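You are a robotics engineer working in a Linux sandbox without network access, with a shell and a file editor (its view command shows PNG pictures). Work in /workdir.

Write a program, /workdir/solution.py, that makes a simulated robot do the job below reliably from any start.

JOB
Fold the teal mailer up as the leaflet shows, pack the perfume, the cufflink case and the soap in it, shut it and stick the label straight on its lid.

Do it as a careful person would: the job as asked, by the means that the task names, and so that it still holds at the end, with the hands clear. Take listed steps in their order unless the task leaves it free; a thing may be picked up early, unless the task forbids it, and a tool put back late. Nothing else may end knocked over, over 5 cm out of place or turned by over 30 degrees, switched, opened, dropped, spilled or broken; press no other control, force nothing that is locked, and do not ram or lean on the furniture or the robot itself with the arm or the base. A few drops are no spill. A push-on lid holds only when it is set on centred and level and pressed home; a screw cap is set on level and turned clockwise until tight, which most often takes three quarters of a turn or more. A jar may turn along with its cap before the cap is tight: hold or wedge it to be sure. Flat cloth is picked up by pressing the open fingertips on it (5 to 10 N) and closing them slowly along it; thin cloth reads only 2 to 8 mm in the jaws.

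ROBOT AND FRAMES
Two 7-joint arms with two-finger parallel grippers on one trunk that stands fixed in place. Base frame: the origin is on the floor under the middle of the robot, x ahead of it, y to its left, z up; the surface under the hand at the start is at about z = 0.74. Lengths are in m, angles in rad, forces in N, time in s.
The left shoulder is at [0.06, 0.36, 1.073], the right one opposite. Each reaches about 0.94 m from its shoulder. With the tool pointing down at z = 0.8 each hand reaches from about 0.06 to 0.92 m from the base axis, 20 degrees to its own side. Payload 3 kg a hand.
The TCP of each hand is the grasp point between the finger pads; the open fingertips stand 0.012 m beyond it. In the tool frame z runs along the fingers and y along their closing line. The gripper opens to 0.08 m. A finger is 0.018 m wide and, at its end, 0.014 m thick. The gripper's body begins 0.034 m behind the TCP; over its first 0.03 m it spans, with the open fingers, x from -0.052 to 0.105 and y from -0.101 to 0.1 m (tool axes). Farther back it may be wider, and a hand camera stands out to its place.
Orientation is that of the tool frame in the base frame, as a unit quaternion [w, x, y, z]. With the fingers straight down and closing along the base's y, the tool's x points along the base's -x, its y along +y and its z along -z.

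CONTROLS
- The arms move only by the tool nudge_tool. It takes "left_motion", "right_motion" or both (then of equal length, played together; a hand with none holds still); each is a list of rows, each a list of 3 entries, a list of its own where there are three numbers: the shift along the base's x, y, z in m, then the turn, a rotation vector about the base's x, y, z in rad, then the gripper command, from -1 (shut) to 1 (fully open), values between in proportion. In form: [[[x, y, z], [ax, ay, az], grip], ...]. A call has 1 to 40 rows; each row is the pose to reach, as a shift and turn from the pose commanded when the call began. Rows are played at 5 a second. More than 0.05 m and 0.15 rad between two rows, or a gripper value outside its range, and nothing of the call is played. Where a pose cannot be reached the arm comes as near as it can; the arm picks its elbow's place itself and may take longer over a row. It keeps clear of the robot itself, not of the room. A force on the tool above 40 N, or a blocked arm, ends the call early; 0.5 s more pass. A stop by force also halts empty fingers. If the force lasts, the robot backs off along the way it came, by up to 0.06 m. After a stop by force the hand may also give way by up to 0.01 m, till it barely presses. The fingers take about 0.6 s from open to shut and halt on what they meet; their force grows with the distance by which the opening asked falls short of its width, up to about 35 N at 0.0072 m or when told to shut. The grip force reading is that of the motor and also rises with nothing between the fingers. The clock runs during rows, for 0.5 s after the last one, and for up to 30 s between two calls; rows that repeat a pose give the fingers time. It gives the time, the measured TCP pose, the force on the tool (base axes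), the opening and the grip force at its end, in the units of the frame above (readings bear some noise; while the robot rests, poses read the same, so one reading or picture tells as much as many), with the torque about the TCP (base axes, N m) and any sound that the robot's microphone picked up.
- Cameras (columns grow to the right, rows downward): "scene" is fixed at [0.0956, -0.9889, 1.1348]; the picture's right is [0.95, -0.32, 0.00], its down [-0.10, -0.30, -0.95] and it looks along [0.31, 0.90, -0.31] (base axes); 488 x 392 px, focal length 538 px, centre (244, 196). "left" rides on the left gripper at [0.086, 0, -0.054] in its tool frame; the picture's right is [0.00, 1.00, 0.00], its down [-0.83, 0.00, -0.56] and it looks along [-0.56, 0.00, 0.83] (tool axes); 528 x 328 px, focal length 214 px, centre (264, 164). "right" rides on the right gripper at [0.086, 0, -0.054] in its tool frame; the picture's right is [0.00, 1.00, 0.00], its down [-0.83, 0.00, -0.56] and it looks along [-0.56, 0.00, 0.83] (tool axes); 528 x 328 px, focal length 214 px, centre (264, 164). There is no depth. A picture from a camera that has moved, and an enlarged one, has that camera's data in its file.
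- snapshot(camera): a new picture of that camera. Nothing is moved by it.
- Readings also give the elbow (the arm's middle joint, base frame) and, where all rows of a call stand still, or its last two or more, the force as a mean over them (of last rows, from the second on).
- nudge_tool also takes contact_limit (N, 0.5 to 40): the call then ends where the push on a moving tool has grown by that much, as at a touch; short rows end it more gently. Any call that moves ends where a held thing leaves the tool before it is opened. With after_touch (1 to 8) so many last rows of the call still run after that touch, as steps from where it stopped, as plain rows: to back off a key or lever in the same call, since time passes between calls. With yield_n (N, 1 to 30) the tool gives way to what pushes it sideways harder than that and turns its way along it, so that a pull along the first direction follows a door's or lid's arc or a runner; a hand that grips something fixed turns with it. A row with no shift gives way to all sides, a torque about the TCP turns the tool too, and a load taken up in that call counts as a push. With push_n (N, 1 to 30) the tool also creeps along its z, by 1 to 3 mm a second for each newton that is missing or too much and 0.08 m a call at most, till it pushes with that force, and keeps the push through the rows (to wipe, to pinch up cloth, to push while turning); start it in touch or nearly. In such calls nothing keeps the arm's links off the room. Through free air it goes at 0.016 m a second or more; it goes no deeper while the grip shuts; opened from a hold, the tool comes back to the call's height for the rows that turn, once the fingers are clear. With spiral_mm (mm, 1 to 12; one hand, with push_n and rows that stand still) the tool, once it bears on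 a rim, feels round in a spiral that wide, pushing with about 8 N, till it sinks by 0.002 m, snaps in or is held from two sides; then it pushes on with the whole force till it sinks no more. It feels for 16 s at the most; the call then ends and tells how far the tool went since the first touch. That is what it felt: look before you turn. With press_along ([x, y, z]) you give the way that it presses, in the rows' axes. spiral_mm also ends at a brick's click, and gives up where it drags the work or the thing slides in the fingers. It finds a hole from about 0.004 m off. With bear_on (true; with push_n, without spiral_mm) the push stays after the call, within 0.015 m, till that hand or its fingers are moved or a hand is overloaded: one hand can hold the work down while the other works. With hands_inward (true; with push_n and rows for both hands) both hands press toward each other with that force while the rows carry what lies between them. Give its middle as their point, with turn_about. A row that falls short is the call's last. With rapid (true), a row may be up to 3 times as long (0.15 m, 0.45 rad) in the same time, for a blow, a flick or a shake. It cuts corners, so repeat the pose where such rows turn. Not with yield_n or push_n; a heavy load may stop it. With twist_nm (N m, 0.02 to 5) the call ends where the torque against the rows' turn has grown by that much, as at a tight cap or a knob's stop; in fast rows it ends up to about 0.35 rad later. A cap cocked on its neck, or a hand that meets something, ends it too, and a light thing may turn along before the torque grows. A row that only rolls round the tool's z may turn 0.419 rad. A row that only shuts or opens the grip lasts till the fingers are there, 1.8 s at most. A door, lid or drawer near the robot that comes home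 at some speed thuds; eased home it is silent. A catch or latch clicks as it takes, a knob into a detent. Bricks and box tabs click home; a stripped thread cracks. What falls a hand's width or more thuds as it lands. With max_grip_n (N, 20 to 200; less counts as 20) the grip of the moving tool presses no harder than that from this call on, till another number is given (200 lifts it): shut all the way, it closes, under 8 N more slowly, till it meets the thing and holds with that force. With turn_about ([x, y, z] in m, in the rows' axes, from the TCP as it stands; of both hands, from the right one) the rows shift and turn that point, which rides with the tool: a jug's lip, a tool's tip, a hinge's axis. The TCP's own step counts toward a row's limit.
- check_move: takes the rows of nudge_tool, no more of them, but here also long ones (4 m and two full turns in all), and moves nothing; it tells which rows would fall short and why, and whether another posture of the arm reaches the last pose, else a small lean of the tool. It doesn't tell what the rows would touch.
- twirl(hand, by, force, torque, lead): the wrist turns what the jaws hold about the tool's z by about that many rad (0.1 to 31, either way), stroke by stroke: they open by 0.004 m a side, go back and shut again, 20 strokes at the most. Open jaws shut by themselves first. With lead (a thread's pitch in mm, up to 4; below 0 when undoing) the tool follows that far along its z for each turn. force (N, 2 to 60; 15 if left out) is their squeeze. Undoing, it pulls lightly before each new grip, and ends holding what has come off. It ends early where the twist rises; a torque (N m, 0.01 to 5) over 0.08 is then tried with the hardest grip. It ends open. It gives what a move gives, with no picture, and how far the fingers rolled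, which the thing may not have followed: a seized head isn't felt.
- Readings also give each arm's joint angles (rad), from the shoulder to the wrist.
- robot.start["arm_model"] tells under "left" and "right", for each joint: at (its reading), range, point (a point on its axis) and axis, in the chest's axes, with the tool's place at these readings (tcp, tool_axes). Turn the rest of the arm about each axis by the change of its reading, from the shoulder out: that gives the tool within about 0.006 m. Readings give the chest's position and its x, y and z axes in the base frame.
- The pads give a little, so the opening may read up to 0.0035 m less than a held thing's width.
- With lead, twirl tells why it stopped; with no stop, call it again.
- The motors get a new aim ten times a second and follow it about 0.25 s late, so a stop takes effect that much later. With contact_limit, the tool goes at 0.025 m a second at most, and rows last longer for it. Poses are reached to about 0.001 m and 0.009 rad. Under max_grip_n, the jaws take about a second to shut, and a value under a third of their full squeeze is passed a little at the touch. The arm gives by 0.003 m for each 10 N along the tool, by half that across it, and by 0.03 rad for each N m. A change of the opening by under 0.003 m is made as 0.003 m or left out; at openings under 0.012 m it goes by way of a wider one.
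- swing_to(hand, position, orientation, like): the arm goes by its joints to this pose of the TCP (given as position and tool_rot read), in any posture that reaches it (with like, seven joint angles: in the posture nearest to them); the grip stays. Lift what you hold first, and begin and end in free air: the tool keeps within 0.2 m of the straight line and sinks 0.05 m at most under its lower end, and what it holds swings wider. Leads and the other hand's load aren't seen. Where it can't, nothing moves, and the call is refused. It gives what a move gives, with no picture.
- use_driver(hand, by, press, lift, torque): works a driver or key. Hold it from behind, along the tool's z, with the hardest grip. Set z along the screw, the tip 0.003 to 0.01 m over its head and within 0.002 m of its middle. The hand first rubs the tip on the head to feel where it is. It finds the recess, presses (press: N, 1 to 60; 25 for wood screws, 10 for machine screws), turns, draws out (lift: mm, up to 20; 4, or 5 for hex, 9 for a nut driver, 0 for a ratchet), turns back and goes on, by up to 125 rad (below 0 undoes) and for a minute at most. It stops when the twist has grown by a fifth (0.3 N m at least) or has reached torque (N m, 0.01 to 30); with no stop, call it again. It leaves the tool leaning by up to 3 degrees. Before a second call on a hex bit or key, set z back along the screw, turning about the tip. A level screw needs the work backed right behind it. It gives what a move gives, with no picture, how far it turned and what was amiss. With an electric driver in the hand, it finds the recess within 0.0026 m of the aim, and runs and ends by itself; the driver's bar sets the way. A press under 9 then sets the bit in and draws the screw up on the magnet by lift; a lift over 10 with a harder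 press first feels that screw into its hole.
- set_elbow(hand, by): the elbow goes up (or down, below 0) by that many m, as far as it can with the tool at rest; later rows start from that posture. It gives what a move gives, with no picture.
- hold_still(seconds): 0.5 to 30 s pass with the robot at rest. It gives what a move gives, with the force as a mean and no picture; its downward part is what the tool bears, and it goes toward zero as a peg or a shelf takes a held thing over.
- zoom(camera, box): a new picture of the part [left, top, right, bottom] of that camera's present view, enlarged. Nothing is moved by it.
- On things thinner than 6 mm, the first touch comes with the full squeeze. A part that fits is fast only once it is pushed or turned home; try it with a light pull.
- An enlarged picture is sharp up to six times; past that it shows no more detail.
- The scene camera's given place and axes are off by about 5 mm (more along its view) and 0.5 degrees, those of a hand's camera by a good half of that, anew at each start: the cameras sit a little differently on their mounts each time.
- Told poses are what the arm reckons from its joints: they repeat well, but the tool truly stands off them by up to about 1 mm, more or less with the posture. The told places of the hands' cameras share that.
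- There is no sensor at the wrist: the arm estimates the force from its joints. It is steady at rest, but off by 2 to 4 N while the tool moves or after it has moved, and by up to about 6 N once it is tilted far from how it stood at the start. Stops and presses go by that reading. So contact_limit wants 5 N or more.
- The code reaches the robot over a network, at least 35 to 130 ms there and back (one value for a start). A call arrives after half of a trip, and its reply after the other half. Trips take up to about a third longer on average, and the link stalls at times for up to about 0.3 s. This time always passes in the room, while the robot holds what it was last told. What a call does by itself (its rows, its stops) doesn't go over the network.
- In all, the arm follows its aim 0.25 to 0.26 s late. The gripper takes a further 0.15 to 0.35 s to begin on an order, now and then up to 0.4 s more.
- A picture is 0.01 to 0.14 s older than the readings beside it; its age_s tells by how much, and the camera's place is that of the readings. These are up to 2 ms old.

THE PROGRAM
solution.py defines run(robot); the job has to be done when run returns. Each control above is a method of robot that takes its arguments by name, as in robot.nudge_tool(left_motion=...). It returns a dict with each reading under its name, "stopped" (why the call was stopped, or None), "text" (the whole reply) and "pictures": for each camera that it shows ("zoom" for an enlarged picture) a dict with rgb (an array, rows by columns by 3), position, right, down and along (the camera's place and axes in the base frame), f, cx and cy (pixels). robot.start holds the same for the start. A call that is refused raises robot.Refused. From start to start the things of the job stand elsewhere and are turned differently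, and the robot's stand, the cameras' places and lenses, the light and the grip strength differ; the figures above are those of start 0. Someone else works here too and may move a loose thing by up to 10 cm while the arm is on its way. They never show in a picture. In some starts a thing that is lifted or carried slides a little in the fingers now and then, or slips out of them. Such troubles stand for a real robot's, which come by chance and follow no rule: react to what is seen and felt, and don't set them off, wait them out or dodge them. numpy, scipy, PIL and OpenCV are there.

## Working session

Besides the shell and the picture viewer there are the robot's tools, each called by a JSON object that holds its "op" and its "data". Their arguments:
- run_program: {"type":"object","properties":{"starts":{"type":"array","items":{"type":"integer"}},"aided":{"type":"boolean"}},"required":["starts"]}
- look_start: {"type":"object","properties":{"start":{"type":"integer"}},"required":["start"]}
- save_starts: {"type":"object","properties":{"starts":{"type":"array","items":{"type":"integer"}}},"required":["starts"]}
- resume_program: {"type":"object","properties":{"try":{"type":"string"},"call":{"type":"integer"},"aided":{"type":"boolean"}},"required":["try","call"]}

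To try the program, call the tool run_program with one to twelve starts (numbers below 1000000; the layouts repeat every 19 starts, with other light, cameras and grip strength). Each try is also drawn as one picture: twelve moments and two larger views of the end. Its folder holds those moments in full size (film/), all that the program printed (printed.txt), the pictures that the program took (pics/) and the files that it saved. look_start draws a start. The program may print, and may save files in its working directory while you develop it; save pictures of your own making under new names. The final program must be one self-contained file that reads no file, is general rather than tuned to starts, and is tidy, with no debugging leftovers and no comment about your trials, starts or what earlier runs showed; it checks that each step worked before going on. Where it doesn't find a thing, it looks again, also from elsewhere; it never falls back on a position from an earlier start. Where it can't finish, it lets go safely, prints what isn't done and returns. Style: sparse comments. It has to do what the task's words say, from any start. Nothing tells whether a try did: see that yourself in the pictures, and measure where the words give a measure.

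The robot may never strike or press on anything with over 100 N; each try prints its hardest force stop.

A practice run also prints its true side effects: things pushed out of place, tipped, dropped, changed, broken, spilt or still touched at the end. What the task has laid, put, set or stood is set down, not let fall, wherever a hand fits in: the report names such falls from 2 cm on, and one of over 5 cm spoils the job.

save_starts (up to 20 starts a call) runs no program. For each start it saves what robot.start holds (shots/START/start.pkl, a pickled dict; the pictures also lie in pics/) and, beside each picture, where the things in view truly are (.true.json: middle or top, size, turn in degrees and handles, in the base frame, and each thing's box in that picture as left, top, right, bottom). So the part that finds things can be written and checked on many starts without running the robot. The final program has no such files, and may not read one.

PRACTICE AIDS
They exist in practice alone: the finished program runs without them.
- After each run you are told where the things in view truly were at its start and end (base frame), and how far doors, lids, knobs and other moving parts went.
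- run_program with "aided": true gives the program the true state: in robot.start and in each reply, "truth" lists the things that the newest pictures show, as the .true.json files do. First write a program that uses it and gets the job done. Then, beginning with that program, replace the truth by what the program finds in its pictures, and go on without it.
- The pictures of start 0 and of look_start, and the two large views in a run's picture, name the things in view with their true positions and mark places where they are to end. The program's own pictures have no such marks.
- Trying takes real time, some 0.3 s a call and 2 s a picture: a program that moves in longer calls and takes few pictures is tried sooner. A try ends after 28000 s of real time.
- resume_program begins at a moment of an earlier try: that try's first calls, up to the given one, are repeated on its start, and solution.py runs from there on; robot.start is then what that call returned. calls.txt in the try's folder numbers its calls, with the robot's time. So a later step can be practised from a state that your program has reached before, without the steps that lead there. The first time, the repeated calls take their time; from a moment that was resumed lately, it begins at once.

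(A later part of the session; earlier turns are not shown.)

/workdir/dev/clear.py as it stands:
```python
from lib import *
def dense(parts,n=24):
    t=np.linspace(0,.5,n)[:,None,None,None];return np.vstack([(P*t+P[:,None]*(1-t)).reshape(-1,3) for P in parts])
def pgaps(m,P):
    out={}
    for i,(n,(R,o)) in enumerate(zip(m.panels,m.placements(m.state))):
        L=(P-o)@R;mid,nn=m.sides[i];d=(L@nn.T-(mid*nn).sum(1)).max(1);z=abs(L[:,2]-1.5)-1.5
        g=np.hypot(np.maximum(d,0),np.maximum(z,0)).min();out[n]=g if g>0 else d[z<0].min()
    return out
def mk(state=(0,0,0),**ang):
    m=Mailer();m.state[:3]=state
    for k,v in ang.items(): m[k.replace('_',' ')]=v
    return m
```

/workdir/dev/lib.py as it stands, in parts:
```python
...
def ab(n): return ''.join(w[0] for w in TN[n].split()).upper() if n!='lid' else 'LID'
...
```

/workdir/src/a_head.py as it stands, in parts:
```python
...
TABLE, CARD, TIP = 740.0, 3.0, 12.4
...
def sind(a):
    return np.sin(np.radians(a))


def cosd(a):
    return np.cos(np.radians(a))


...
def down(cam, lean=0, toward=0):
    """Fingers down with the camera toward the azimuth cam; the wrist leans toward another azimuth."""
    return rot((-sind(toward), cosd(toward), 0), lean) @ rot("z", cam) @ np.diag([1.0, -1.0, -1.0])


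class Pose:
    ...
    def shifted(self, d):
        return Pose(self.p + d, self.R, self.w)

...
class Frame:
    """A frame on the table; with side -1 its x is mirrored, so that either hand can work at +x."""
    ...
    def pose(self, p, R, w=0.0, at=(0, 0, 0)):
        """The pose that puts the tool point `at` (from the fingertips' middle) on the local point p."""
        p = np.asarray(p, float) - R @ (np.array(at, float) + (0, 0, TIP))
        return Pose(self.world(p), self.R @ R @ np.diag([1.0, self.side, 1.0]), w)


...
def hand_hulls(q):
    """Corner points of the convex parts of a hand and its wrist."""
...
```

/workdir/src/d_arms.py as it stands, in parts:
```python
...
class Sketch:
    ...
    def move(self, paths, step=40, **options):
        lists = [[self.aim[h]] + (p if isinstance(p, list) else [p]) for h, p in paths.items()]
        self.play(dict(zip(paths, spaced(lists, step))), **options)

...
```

{"op": "resume_program", "data": {"try": "076_start3", "call": 60, "aided": true}}

```text
start 3: the program ran to its end; ended at 151 s after 29 calls; force stops 0; side effects: none; picture: runs/078_start3/film.png
truly, at the start (base frame, m): teal mailer middle [0.467, -0.25, 0.741], turned -85.0 degrees; perfume middle [0.579, 0.01, 0.751], turned -45.0 degrees; teal mailer inside top [0.471, -0.25, 0.743], turned -85.0 degrees; cufflink case middle [0.489, 0.081, 0.75], turned 93.0 degrees; soap middle [0.517, 0.198, 0.749], turned -66.0 degrees; label middle [0.635, -0.427, 0.815], turned -89.0 degrees; teal mailer right front ear middle [0.39, -0.371, 0.741], turned to -0.0 degrees (shut 90.0, open 0.0); teal mailer right outer wall middle [0.478, -0.371, 0.741], turned to -0.0 degrees (shut 90.0, open 0.0); teal mailer right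 wall top middle [0.481, -0.405, 0.741], turned to 0.0 degrees (shut 90.0, open 0.0); teal mailer right inner wall middle [0.485, -0.438, 0.741], turned to 0.0 degrees (shut 90.0, open 0.0); teal mailer front wall middle [0.379, -0.258, 0.741], turned to 0.0 degrees (shut 90.0, open 0.0); teal mailer left inner wall middle [0.45, -0.062, 0.741], turned to 0.0 degrees (shut 90.0, open 0.0); teal mailer right back ear middle [0.566, -0.355, 0.741], turned to 0.0 degrees (shut 90.0, open 0.0); teal mailer back wall middle [0.557, -0.242, 0.741], turned to -0.0 degrees (shut 90.0, open 0.0); teal mailer left wall top middle [0.453, -0.095, 0.741], turned to 0.0 degrees (shut 90.0, open 0.0); teal mailer left back ear middle [0.545, -0.129, 0.741], turned to 0.0 degrees (shut 90.0, open 0.0)
truly, at the end (base frame, m): teal mailer middle [0.422, -0.012, 0.742], turned -91.0 degrees; teal mailer inside top [0.426, -0.012, 0.743], turned -91.0 degrees; cufflink case middle [0.44, 0.366, 0.75], turned 90.0 degrees; soap middle [0.539, 0.346, 0.749], turned -90.0 degrees; label middle [0.635, -0.427, 0.815], turned -89.0 degrees; teal mailer left wall top middle [0.425, 0.143, 0.742], turned to 0.0 degrees (shut 90.0, open 0.0); teal mailer right inner wall middle [0.418, -0.201, 0.742], turned to -0.0 degrees (shut 90.0, open 0.0); teal mailer right wall top middle [0.419, -0.168, 0.742], turned to 0.1 degrees (shut 90.0, open 0.0); teal mailer left inner wall middle [0.426, 0.176, 0.742], turned to 0.0 degrees (shut 90.0, open 0.0); teal mailer left outer wall middle [0.424, 0.109, 0.742], turned to 0.0 degrees (shut 90.0, open 0.0); teal mailer left front ear middle [0.336, 0.103, 0.742], turned to 0.0 degrees (shut 90.0, open 0.0); teal mailer right outer wall middle [0.42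, -0.134, 0.742], turned to -0.0 degrees (shut 90.0, open 0.0); teal mailer right front ear middle [0.332, -0.124, 0.742], turned to 0.4 degrees (shut 90.0, open 0.0); teal mailer left lid wing middle [0.564, 0.087, 0.829], turned to 8.4 degrees (shut 90.0, open 0.0); teal mailer right lid wing middle [0.562, -0.117, 0.827], turned to 0.0 degrees (shut 90.0, open 0.0); teal mailer right back ear middle [0.499, -0.127, 0.763], turned to 0.1 degrees (shut 90.0, open 0.0)
truly, parts that move: teal mailer right front ear turns from 90 (shut) to 0 (open) degrees: -0 at the start, -0 to 0.4 on the way, 0.4 at the end; teal mailer right outer wall turns from 90 (shut) to 0 (open) degrees: -0 at the start, -0 to 0.4 on the way, -0 at the end; teal mailer right wall top turns from 90 (shut) to 0 (open) degrees: 0 at the start, 0 to 0.1 on the way, 0.1 at the end; teal mailer right inner wall turns from 90 (shut) to 0 (open) degrees: 0 at the start, 0 to 0 on the way, -0 at the end; teal mailer front wall turns from 90 (shut) to 0 (open) degrees: 0 at the start, 0 to 1.3 on the way, 1.3 at the end; teal mailer left inner wall turns from 90 (shut) to 0 (open) degrees: 0 at the start, 0 to 0 on the way, 0 at the end; teal mailer right back ear turns from 90 (shut) to 0 (open) degrees: 0 at the start, 0 to 0.1 on the way, 0.1 at the end; teal mailer back wall turns from 90 (shut) to 0 (open) degrees: -0 at the start, -0 to 101.4 on the way, 46.2 at the end
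5:<lambda> t=151
```

```bash
cd /workdir; ./lg 078_start3 5 6 170
```

```text
#### unit 5 <lambda> call 60
63 99s shove+10 lF=3,-4,5  mailer=433,-114,742,-83,0 
  >look 433,-116,-83 share=0.96 ov=0.94 err=0.1,-2.7,0.1
71 112s shove+10 rF=3,-5,4  mailer=421,-13,741,-91,0 
  >look 421,-14,-91 share=0.96 ov=0.94 err=0.0,-2.3,0.3
81 129s feel_edge+4 lF=3,7,-0 rF=-4,-4,20  
82 132s lift_back+16 rF=-3,-4,19  LLW=34 
83 136s lift_back+17 rF=-3,-3,20  LLW=55 
84 142s lift_back+18 rF=-4,-4,21  LLW=-15 BW=101 
85 147s lift_back+19 rF=-3,-1,19  LLW=8 BW=46 
  >look 422,-15,-91 share=0.95 ov=0.95 err=0.5,-2.8,-0.3
```

```bash
cd /workdir; cat > /tmp/a.py <<'E'
from clear import *
F=Frame((0,0,TABLE),0)
for end,tw in ((1,-13),(1,-8),(-1,0),(-1,8)):
  sw=[F.pose((88 + 46 * cosd(a), 2 + end * (60 - 46 * sind(a)), 38), down(tw, 46, tw), 0, (-8, 13.6 * end, 0)) for a in (-48, -24, 0, 20, 40, 58, 73)]
  for bw,wing in ((90,0),(85,10)):
    m=mk(back=bw,right_wing=wing,front=90,right_back_ear=35*(end<0))
    print(end,tw,bw,wing,[' '.join(f'{ab(n)}={v:.0f}' for n,v in pgaps(m,dense(hand_hulls(q),8)).items() if v<9) for q in [F.pose((153, 110 * end, 100), down(0, 43, 10)),sw[0].shifted((13,0,30))]+sw+[sw[4].shifted((16,0,22)),sw[4].shifted((32,0,45))]])
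E
./py /tmp/a.py
```

```text
1 -13 90 0 ['', '', '', '', 'RBE=-1', 'RBE=-9', 'RBE=-12', 'RBE=8 RIW=8 RLW=8', 'RFE=4 RIW=7', '', '']
1 -13 85 10 ['', '', '', '', 'RBE=-9', 'RBE=-8', 'RBE=2', 'RIW=8', 'RFE=4 RIW=7', '', '']
1 -8 90 0 ['', '', '', '', 'RBE=0', 'RBE=-10', 'RBE=-13 RLW=8', 'RBE=7 RLW=7', 'RFE=8 RBE=9 RIW=7', '', '']
1 -8 85 10 ['', '', '', '', 'RBE=-9', 'RBE=-9', 'RBE=1 RLW=9', 'RLW=8', 'RFE=8 RIW=7', '', '']
-1 0 90 0 ['', '', '', '', 'RFE=-9', 'RFE=-11', 'RFE=0', 'RFE=5', 'RFE=6 RIW=7', 'RFE=8', '']
-1 0 85 10 ['', '', '', '', 'RFE=-9', 'RFE=-11', 'RFE=0', 'RFE=5', 'RFE=6 RIW=7', 'RFE=8', '']
-1 8 90 0 ['', '', '', '', 'RFE=-9', 'RFE=-9', 'RFE=2', '', 'RIW=7 RLW=8', '', '']
-1 8 85 10 ['', '', '', '', 'RFE=-9', 'RFE=-9', 'RFE=2', '', 'RIW=7 RLW=8', '', '']
```

```bash
cd /workdir && ./ed <<'E'
@@ e_
38), down(-13, 46, -13), 0,
=>
38), down(toward, 46, toward), 0,
@@ e_
    for end in (1, -1):
        swing = [F.pose((88
=>
    for end, toward in ((1, -7), (-1, 3)):
        swing = [F.pose((88
E
./fkq 8 12 13 4; ./build 10 076_start7 10
```

```text
== 8 t=880 calls=321 swings=19 lift:320,-5(51) front:460,0(1) back:400,5(25) left:470,5(13) right:470,5(13) finish:485,115(35) aside:500,-110(1)
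 soap>421,410 perf>521,390 cuff>621,450 308,-10,-98 320,-5,-90 460,0,-90 400,5,-90 470,5,-90 485,115,-90
 fold_front l6/lobe 22; pinch_wall+3 l left wing 5; 
== 12 t=805 calls=292 swings=11 lift:440,5(2) front:545,0(29) back:480,0(1) left:510,0(1) right:520,50(2) finish:505,20(1) aside:500,-110(1)
 cuff>715,286 440,5,-90 545,0,-90 480,0,-90 510,0,-90 520,50,-90 505,20,-90
 pinch_wall+3 l left wing 5; 
== 13 t=818 calls=304 swings=12 lift:385,10(7) front:430,25(10) back:425,65(21) left:485,60(15) right:445,125(58) finish:500,85(111) aside:495,-55(15)
 perf>421,438 cuff>561,418 soap>621,498 385,10,-90 418,25,-90 425,65,-90 485,60,-90 445,125,-90
 skirt+7 l j4 3; pick+8 l j4 8; shove+10 r room 7; shove+11 r room 7; pinch_wall+3 l left wing 5; 
== 4 t=823 calls=297 swings=15 lift:430,5(1) front:450,25(5) back:455,50(7) left:510,45(6) right:450,105(44) finish:500,65(103) aside:500,-70(9)
 soap>561,410 perf>421,410 437,28,-60 418,17,-90 450,25,-90 455,50,-90 510,45,-90 450,105,-90
 feel_edge lobe/l6 20; lift_back lobe/l6 18; shove+10 r room 7; pinch_wall+3 l left wing 5; 
runs/076_start7 call 180
```

{"op": "resume_program", "data": {"try": "076_start7", "call": 180, "aided": true}}

```text
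start 7: the program ran to its end; ended at 522 s after 82 calls; force stops 2, the hardest at 40 N; side effects: none; picture: runs/079_start7/film.png
truly, at the start (base frame, m): teal mailer middle [0.482, 0.049, 0.741], turned -144.0 degrees; perfume middle [0.485, 0.337, 0.751], turned 55.0 degrees; teal mailer inside top [0.484, 0.045, 0.743], turned -144.0 degrees; cufflink case middle [0.656, 0.369, 0.75], turned 88.0 degrees; label middle [0.382, -0.283, 0.815], turned -56.0 degrees; teal mailer lid middle [0.587, -0.094, 0.741], turned to -0.0 degrees (shut 90.0, open 0.0); teal mailer right lid wing middle [0.506, -0.155, 0.741], turned to 0.0 degrees (shut 90.0, open 0.0); teal mailer tuck flap middle [0.637, -0.162, 0.741], turned to -0.0 degrees (shut 90.0, open 0.0); teal mailer back wall middle [0.535, -0.023, 0.741], turned to -0.0 degrees (shut 90.0, open 0.0); teal mailer right back ear middle [0.443, -0.09, 0.741], turned to 0.0 degrees (shut 90.0, open 0.0); teal mailer left front ear middle [0.521, 0.187, 0.741], turned to -0.0 degrees (shut 90.0, open 0.0); label feeder middle [0.416, -0.26, 0.777], turned -56.0 degrees; teal mailer left lid wing middle [0.67, -0.034, 0.741], turned to 0.0 degrees (shut 90.0, open 0.0); teal mailer front wall middle [0.429, 0.12, 0.741], turned to 0.0 degrees (shut 90.0, open 0.0); teal mailer left back ear middle [0.626, 0.045, 0.741], turned to 0.0 degrees (shut 90.0, open 0.0); teal mailer right outer wall middle [0.384, -0.023, 0.741], turned to -0.0 degrees (shut 90.0, open 0.0)
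truly, at the end (base frame, m): teal mailer middle [0.503, 0.045, 0.741], turned -95.0 degrees; perfume middle [0.488, 0.43, 0.751], turned 0.0 degrees; teal mailer inside top [0.507, 0.045, 0.743], turned -95.0 degrees; cufflink case middle [0.608, 0.49, 0.75], turned 90.0 degrees; soap middle [0.407, 0.49, 0.749], turned -90.0 degrees; label middle [0.382, -0.283, 0.815], turned -56.0 degrees; teal mailer right lid wing middle [0.556, -0.061, 0.861], turned to 0.1 degrees (shut 90.0, open 0.0); teal mailer left lid wing middle [0.563, 0.141, 0.861], turned to 23.7 degrees (shut 90.0, open 0.0); teal mailer left wall top middle [0.51, 0.133, 0.803], turned to 78.2 degrees (shut 90.0, open 0.0); teal mailer tuck flap middle [0.562, 0.041, 0.944], turned to 6.4 degrees (shut 90.0, open 0.0); teal mailer right front ear middle [0.43, -0.063, 0.77], turned to -10.0 degrees (shut 90.0, open 0.0); teal mailer left front ear middle [0.477, 0.135, 0.772], turned to 89.5 degrees (shut 90.0, open 0.0); teal mailer left outer wall middle [0.511, 0.136, 0.772], turned to 89.6 degrees (shut 90.0, open 0.0); teal mailer left inner wall middle [0.51, 0.129, 0.774], turned to 101.0 degrees (shut 90.0, open 0.0); teal mailer right back ear middle [0.556, -0.073, 0.771], turned to -4.1 degrees (shut 90.0, open 0.0); teal mailer lid middle [0.565, 0.04, 0.86], turned to 1.5 degrees (shut 90.0, open 0.0)
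truly, parts that move: teal mailer lid turns from 90 (shut) to 0 (open) degrees: -0 at the start, -0.8 to 5.7 on the way, 1.5 at the end; teal mailer right lid wing turns from 90 (shut) to 0 (open) degrees: 0 at the start, 0 to 0.1 on the way, 0.1 at the end; teal mailer tuck flap turns from 90 (shut) to 0 (open) degrees: -0 at the start, -0.8 to 19.3 on the way, 6.4 at the end; teal mailer back wall turns from 90 (shut) to 0 (open) degrees: -0 at the start, -0 to 144.4 on the way, 88.2 at the end; teal mailer right back ear turns from 90 (shut) to 0 (open) degrees: 0 at the start, -18.4 to 0 on the way, -4.1 at the end; teal mailer left front ear turns from 90 (shut) to 0 (open) degrees: -0 at the start, -25.2 to 93.3 on the way, 89.5 at the end; teal mailer left lid wing turns from 90 (shut) to 0 (open) degrees: 0 at the start, 0 to 58.9 on the way, 23.7 at the end; teal mailer front wall turns from 90 (shut) to 0 (open) degrees: 0 at the start, 0 to 145.5 on the way, 87.8 at the end
10:left t=522
```

```bash
cd /workdir; ./lg 079_start7 10 11 170
```

```text
#### unit 10 left call 180
181 360s lock_side+13   LLW=34 
183 364s lock_side+15   LIW=45 LOW=47 LWT=4 
184 367s lock_side+16   LFE=89 LIW=52 LOW=88 LBE=89 
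185 369s lock_side+17   LIW=106 LOW=90 LWT=14 LBE=91 
186 371s free_wall+3   mailer=511,37,741,-90,0 LIW=108 LOW=89 LWT=10 LBE=89 
187 376s lock_side+23   !! stopped in row 18 (right hand): at 40 N 
  !! Stopped stopped in row 18 (right hand): the force on the tool passed its limit
188 379s withdraw+11   FW=84 LFE=82 LIW=63 LOW=49 LWT=3 LBE=72 
190 385s look+8   feeder=416,-260,777,-56,0 
191 shot  RFE=-10
192 shot  soap=407,490,749,-90,0
  >look 512,35,-90 share=0.72 ov=0.89 err=1.4,-1.0,0.5 FW:102/84 LFE:69/82 LWT:49/3 LIW:16/63
200 401s pinch_wall+5   mailer=511,35,742,-89,0 FW=90 LFE=86 
201 403s pinch_wall+6   mailer=509,50,741,-90,0 
  >look 511,51,-90 share=0.77 ov=0.92 err=2.1,1.0,0.4 LFE:70/87 LWT:49/3 LIW:14/63
207 412s lock_side+13 rF=-1,-1,7  LOW=47 
210 419s lock_side+16 rF=-2,0,7  LFE=89 LOW=88 LBE=88 
211 422s lock_side+17   LIW=110 LOW=90 LWT=10 LBE=91 
212 424s free_wall+3   FW=87 LOW=89 LBE=89 
214 431s lock_side+24   mailer=505,49,741,-92,0 BW=89 LID=3 LLW=9 TF=2 
215 434s lock_side+25 lF=-7,-5,30  mailer=503,46,741,-94,0 BW=87 LIW=144 LWT=0 LID=1 LLW=30 TF=14 
216 435s press_side+6 lF=-13,-1,38  LIW=140 LOW=90 LWT=14 LLW=38 TF=19 
217 437s press_side+10   mailer=504,44,741,-92,0 LIW=125 LWT=49 LID=6 LLW=23 TF=7 !! stopped in row 3 (left hand): at 40 N 
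  !! Stopped stopped in row 3 (left hand): a
218 441s withdraw+11   mailer=501,44,741,-97,0 FW=84 LFE=83 LIW=83 LOW=53 LWT=22 LBE=85 LID=2 
219 444s withdraw+11   mailer=495,44,741,-100,0 BW=82 LIW=80 LOW=51 LBE=80 
  >look 497,44,-100 share=0.80 ov=0.87 err=2.0,-0.4,0.1 TF:0/6 LWT:64/22 LIW:37/80
230 464s pinch_wall+5   FW=90 BW=80 LFE=86 
231 466s pinch_wall+6 rF=-3,1,9  mailer=509,50,742,-90,0 BW=78 
  >look 511,51,-90 share=0.82 ov=0.92 err=1.7,0.8,-0.1 TF:0/6 LWT:64/22 LIW:36/80
237 475s lock_side+13 rF=-2,2,7  LOW=49 
239 479s lock_side+15 rF=-1,0,7  LBE=76 
240 482s lock_side+16 rF=-2,0,8  BW=74 LFE=89 LOW=87 LBE=89 
241 484s lock_side+17   LIW=94 LOW=90 LBE=91 
242 486s free_wall+3   mailer=509,47,742,-90,0 FW=87 LIW=97 LOW=88 LBE=89 
243 491s lock_side+23   mailer=505,48,742,-90,0 BW=71 TF=8 
244 494s lock_side+24   mailer=498,43,741,-94,0 BW=86 LIW=100 LOW=84 LLW=12 TF=6 
245 496s lock_side+25 lF=1,-4,8  LIW=125 LOW=90 LLW=15 
246 498s press_side+6 lF=-2,1,14  mailer=500,43,742,-93,0 LIW=122 LID=4 
247 499s press_side+10 lF=-5,2,16  LIW=120 
248 500s press_side+10 lF=-5,2,18  LIW=113 
249 502s press_side+10 lF=-4,4,20  LIW=105 
250 503s press_side+10 lF=-4,4,22  LIW=101 !! heard: click, click
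251 504s press_side+11   mailer=502,42,742,-92,0 LLW=11 
252 506s press_side+14   mailer=503,45,742,-95,0 BW=88 LID=2 LLW=24 
255 shot  LWT=78
  >look 505,44,-95 share=0.84 ov=0.87 err=2.2,-0.7,0.3 TF:0/6 LFE:83/90
```

```bash
cd /workdir
./ed <<'E'
@@ e_
    prop = lambda a, r=205: F.pose((-55, 60.5 + r * cosd(a), r * sind(a)), down(180, 36, 180), 0, (0, -13.6, 0))
=>
    prop = lambda y, z: F.pose((-57, y, z), down(180, 36, 180), 0, (0, -13.6, 0))
@@ e_
        arms.move({hold: [above, prop(66, 295), prop(52)]}, 30)
        arms.move({hold: [prop(a) for a in (65, 75, 85, 92)]}, 15)
=>
        arms.move({hold: [above, prop(180, 265), prop(186, 186)]}, 30)
        arms.move({hold: [prop(150, 190), prop(110, 200), prop(53.5, 205)]}, 15)
@@ e_
[prop(80), prop(80, 275), above]
=>
[prop(96, 205), prop(108, 270), above]
E
./build
```

```text
(no output)
```

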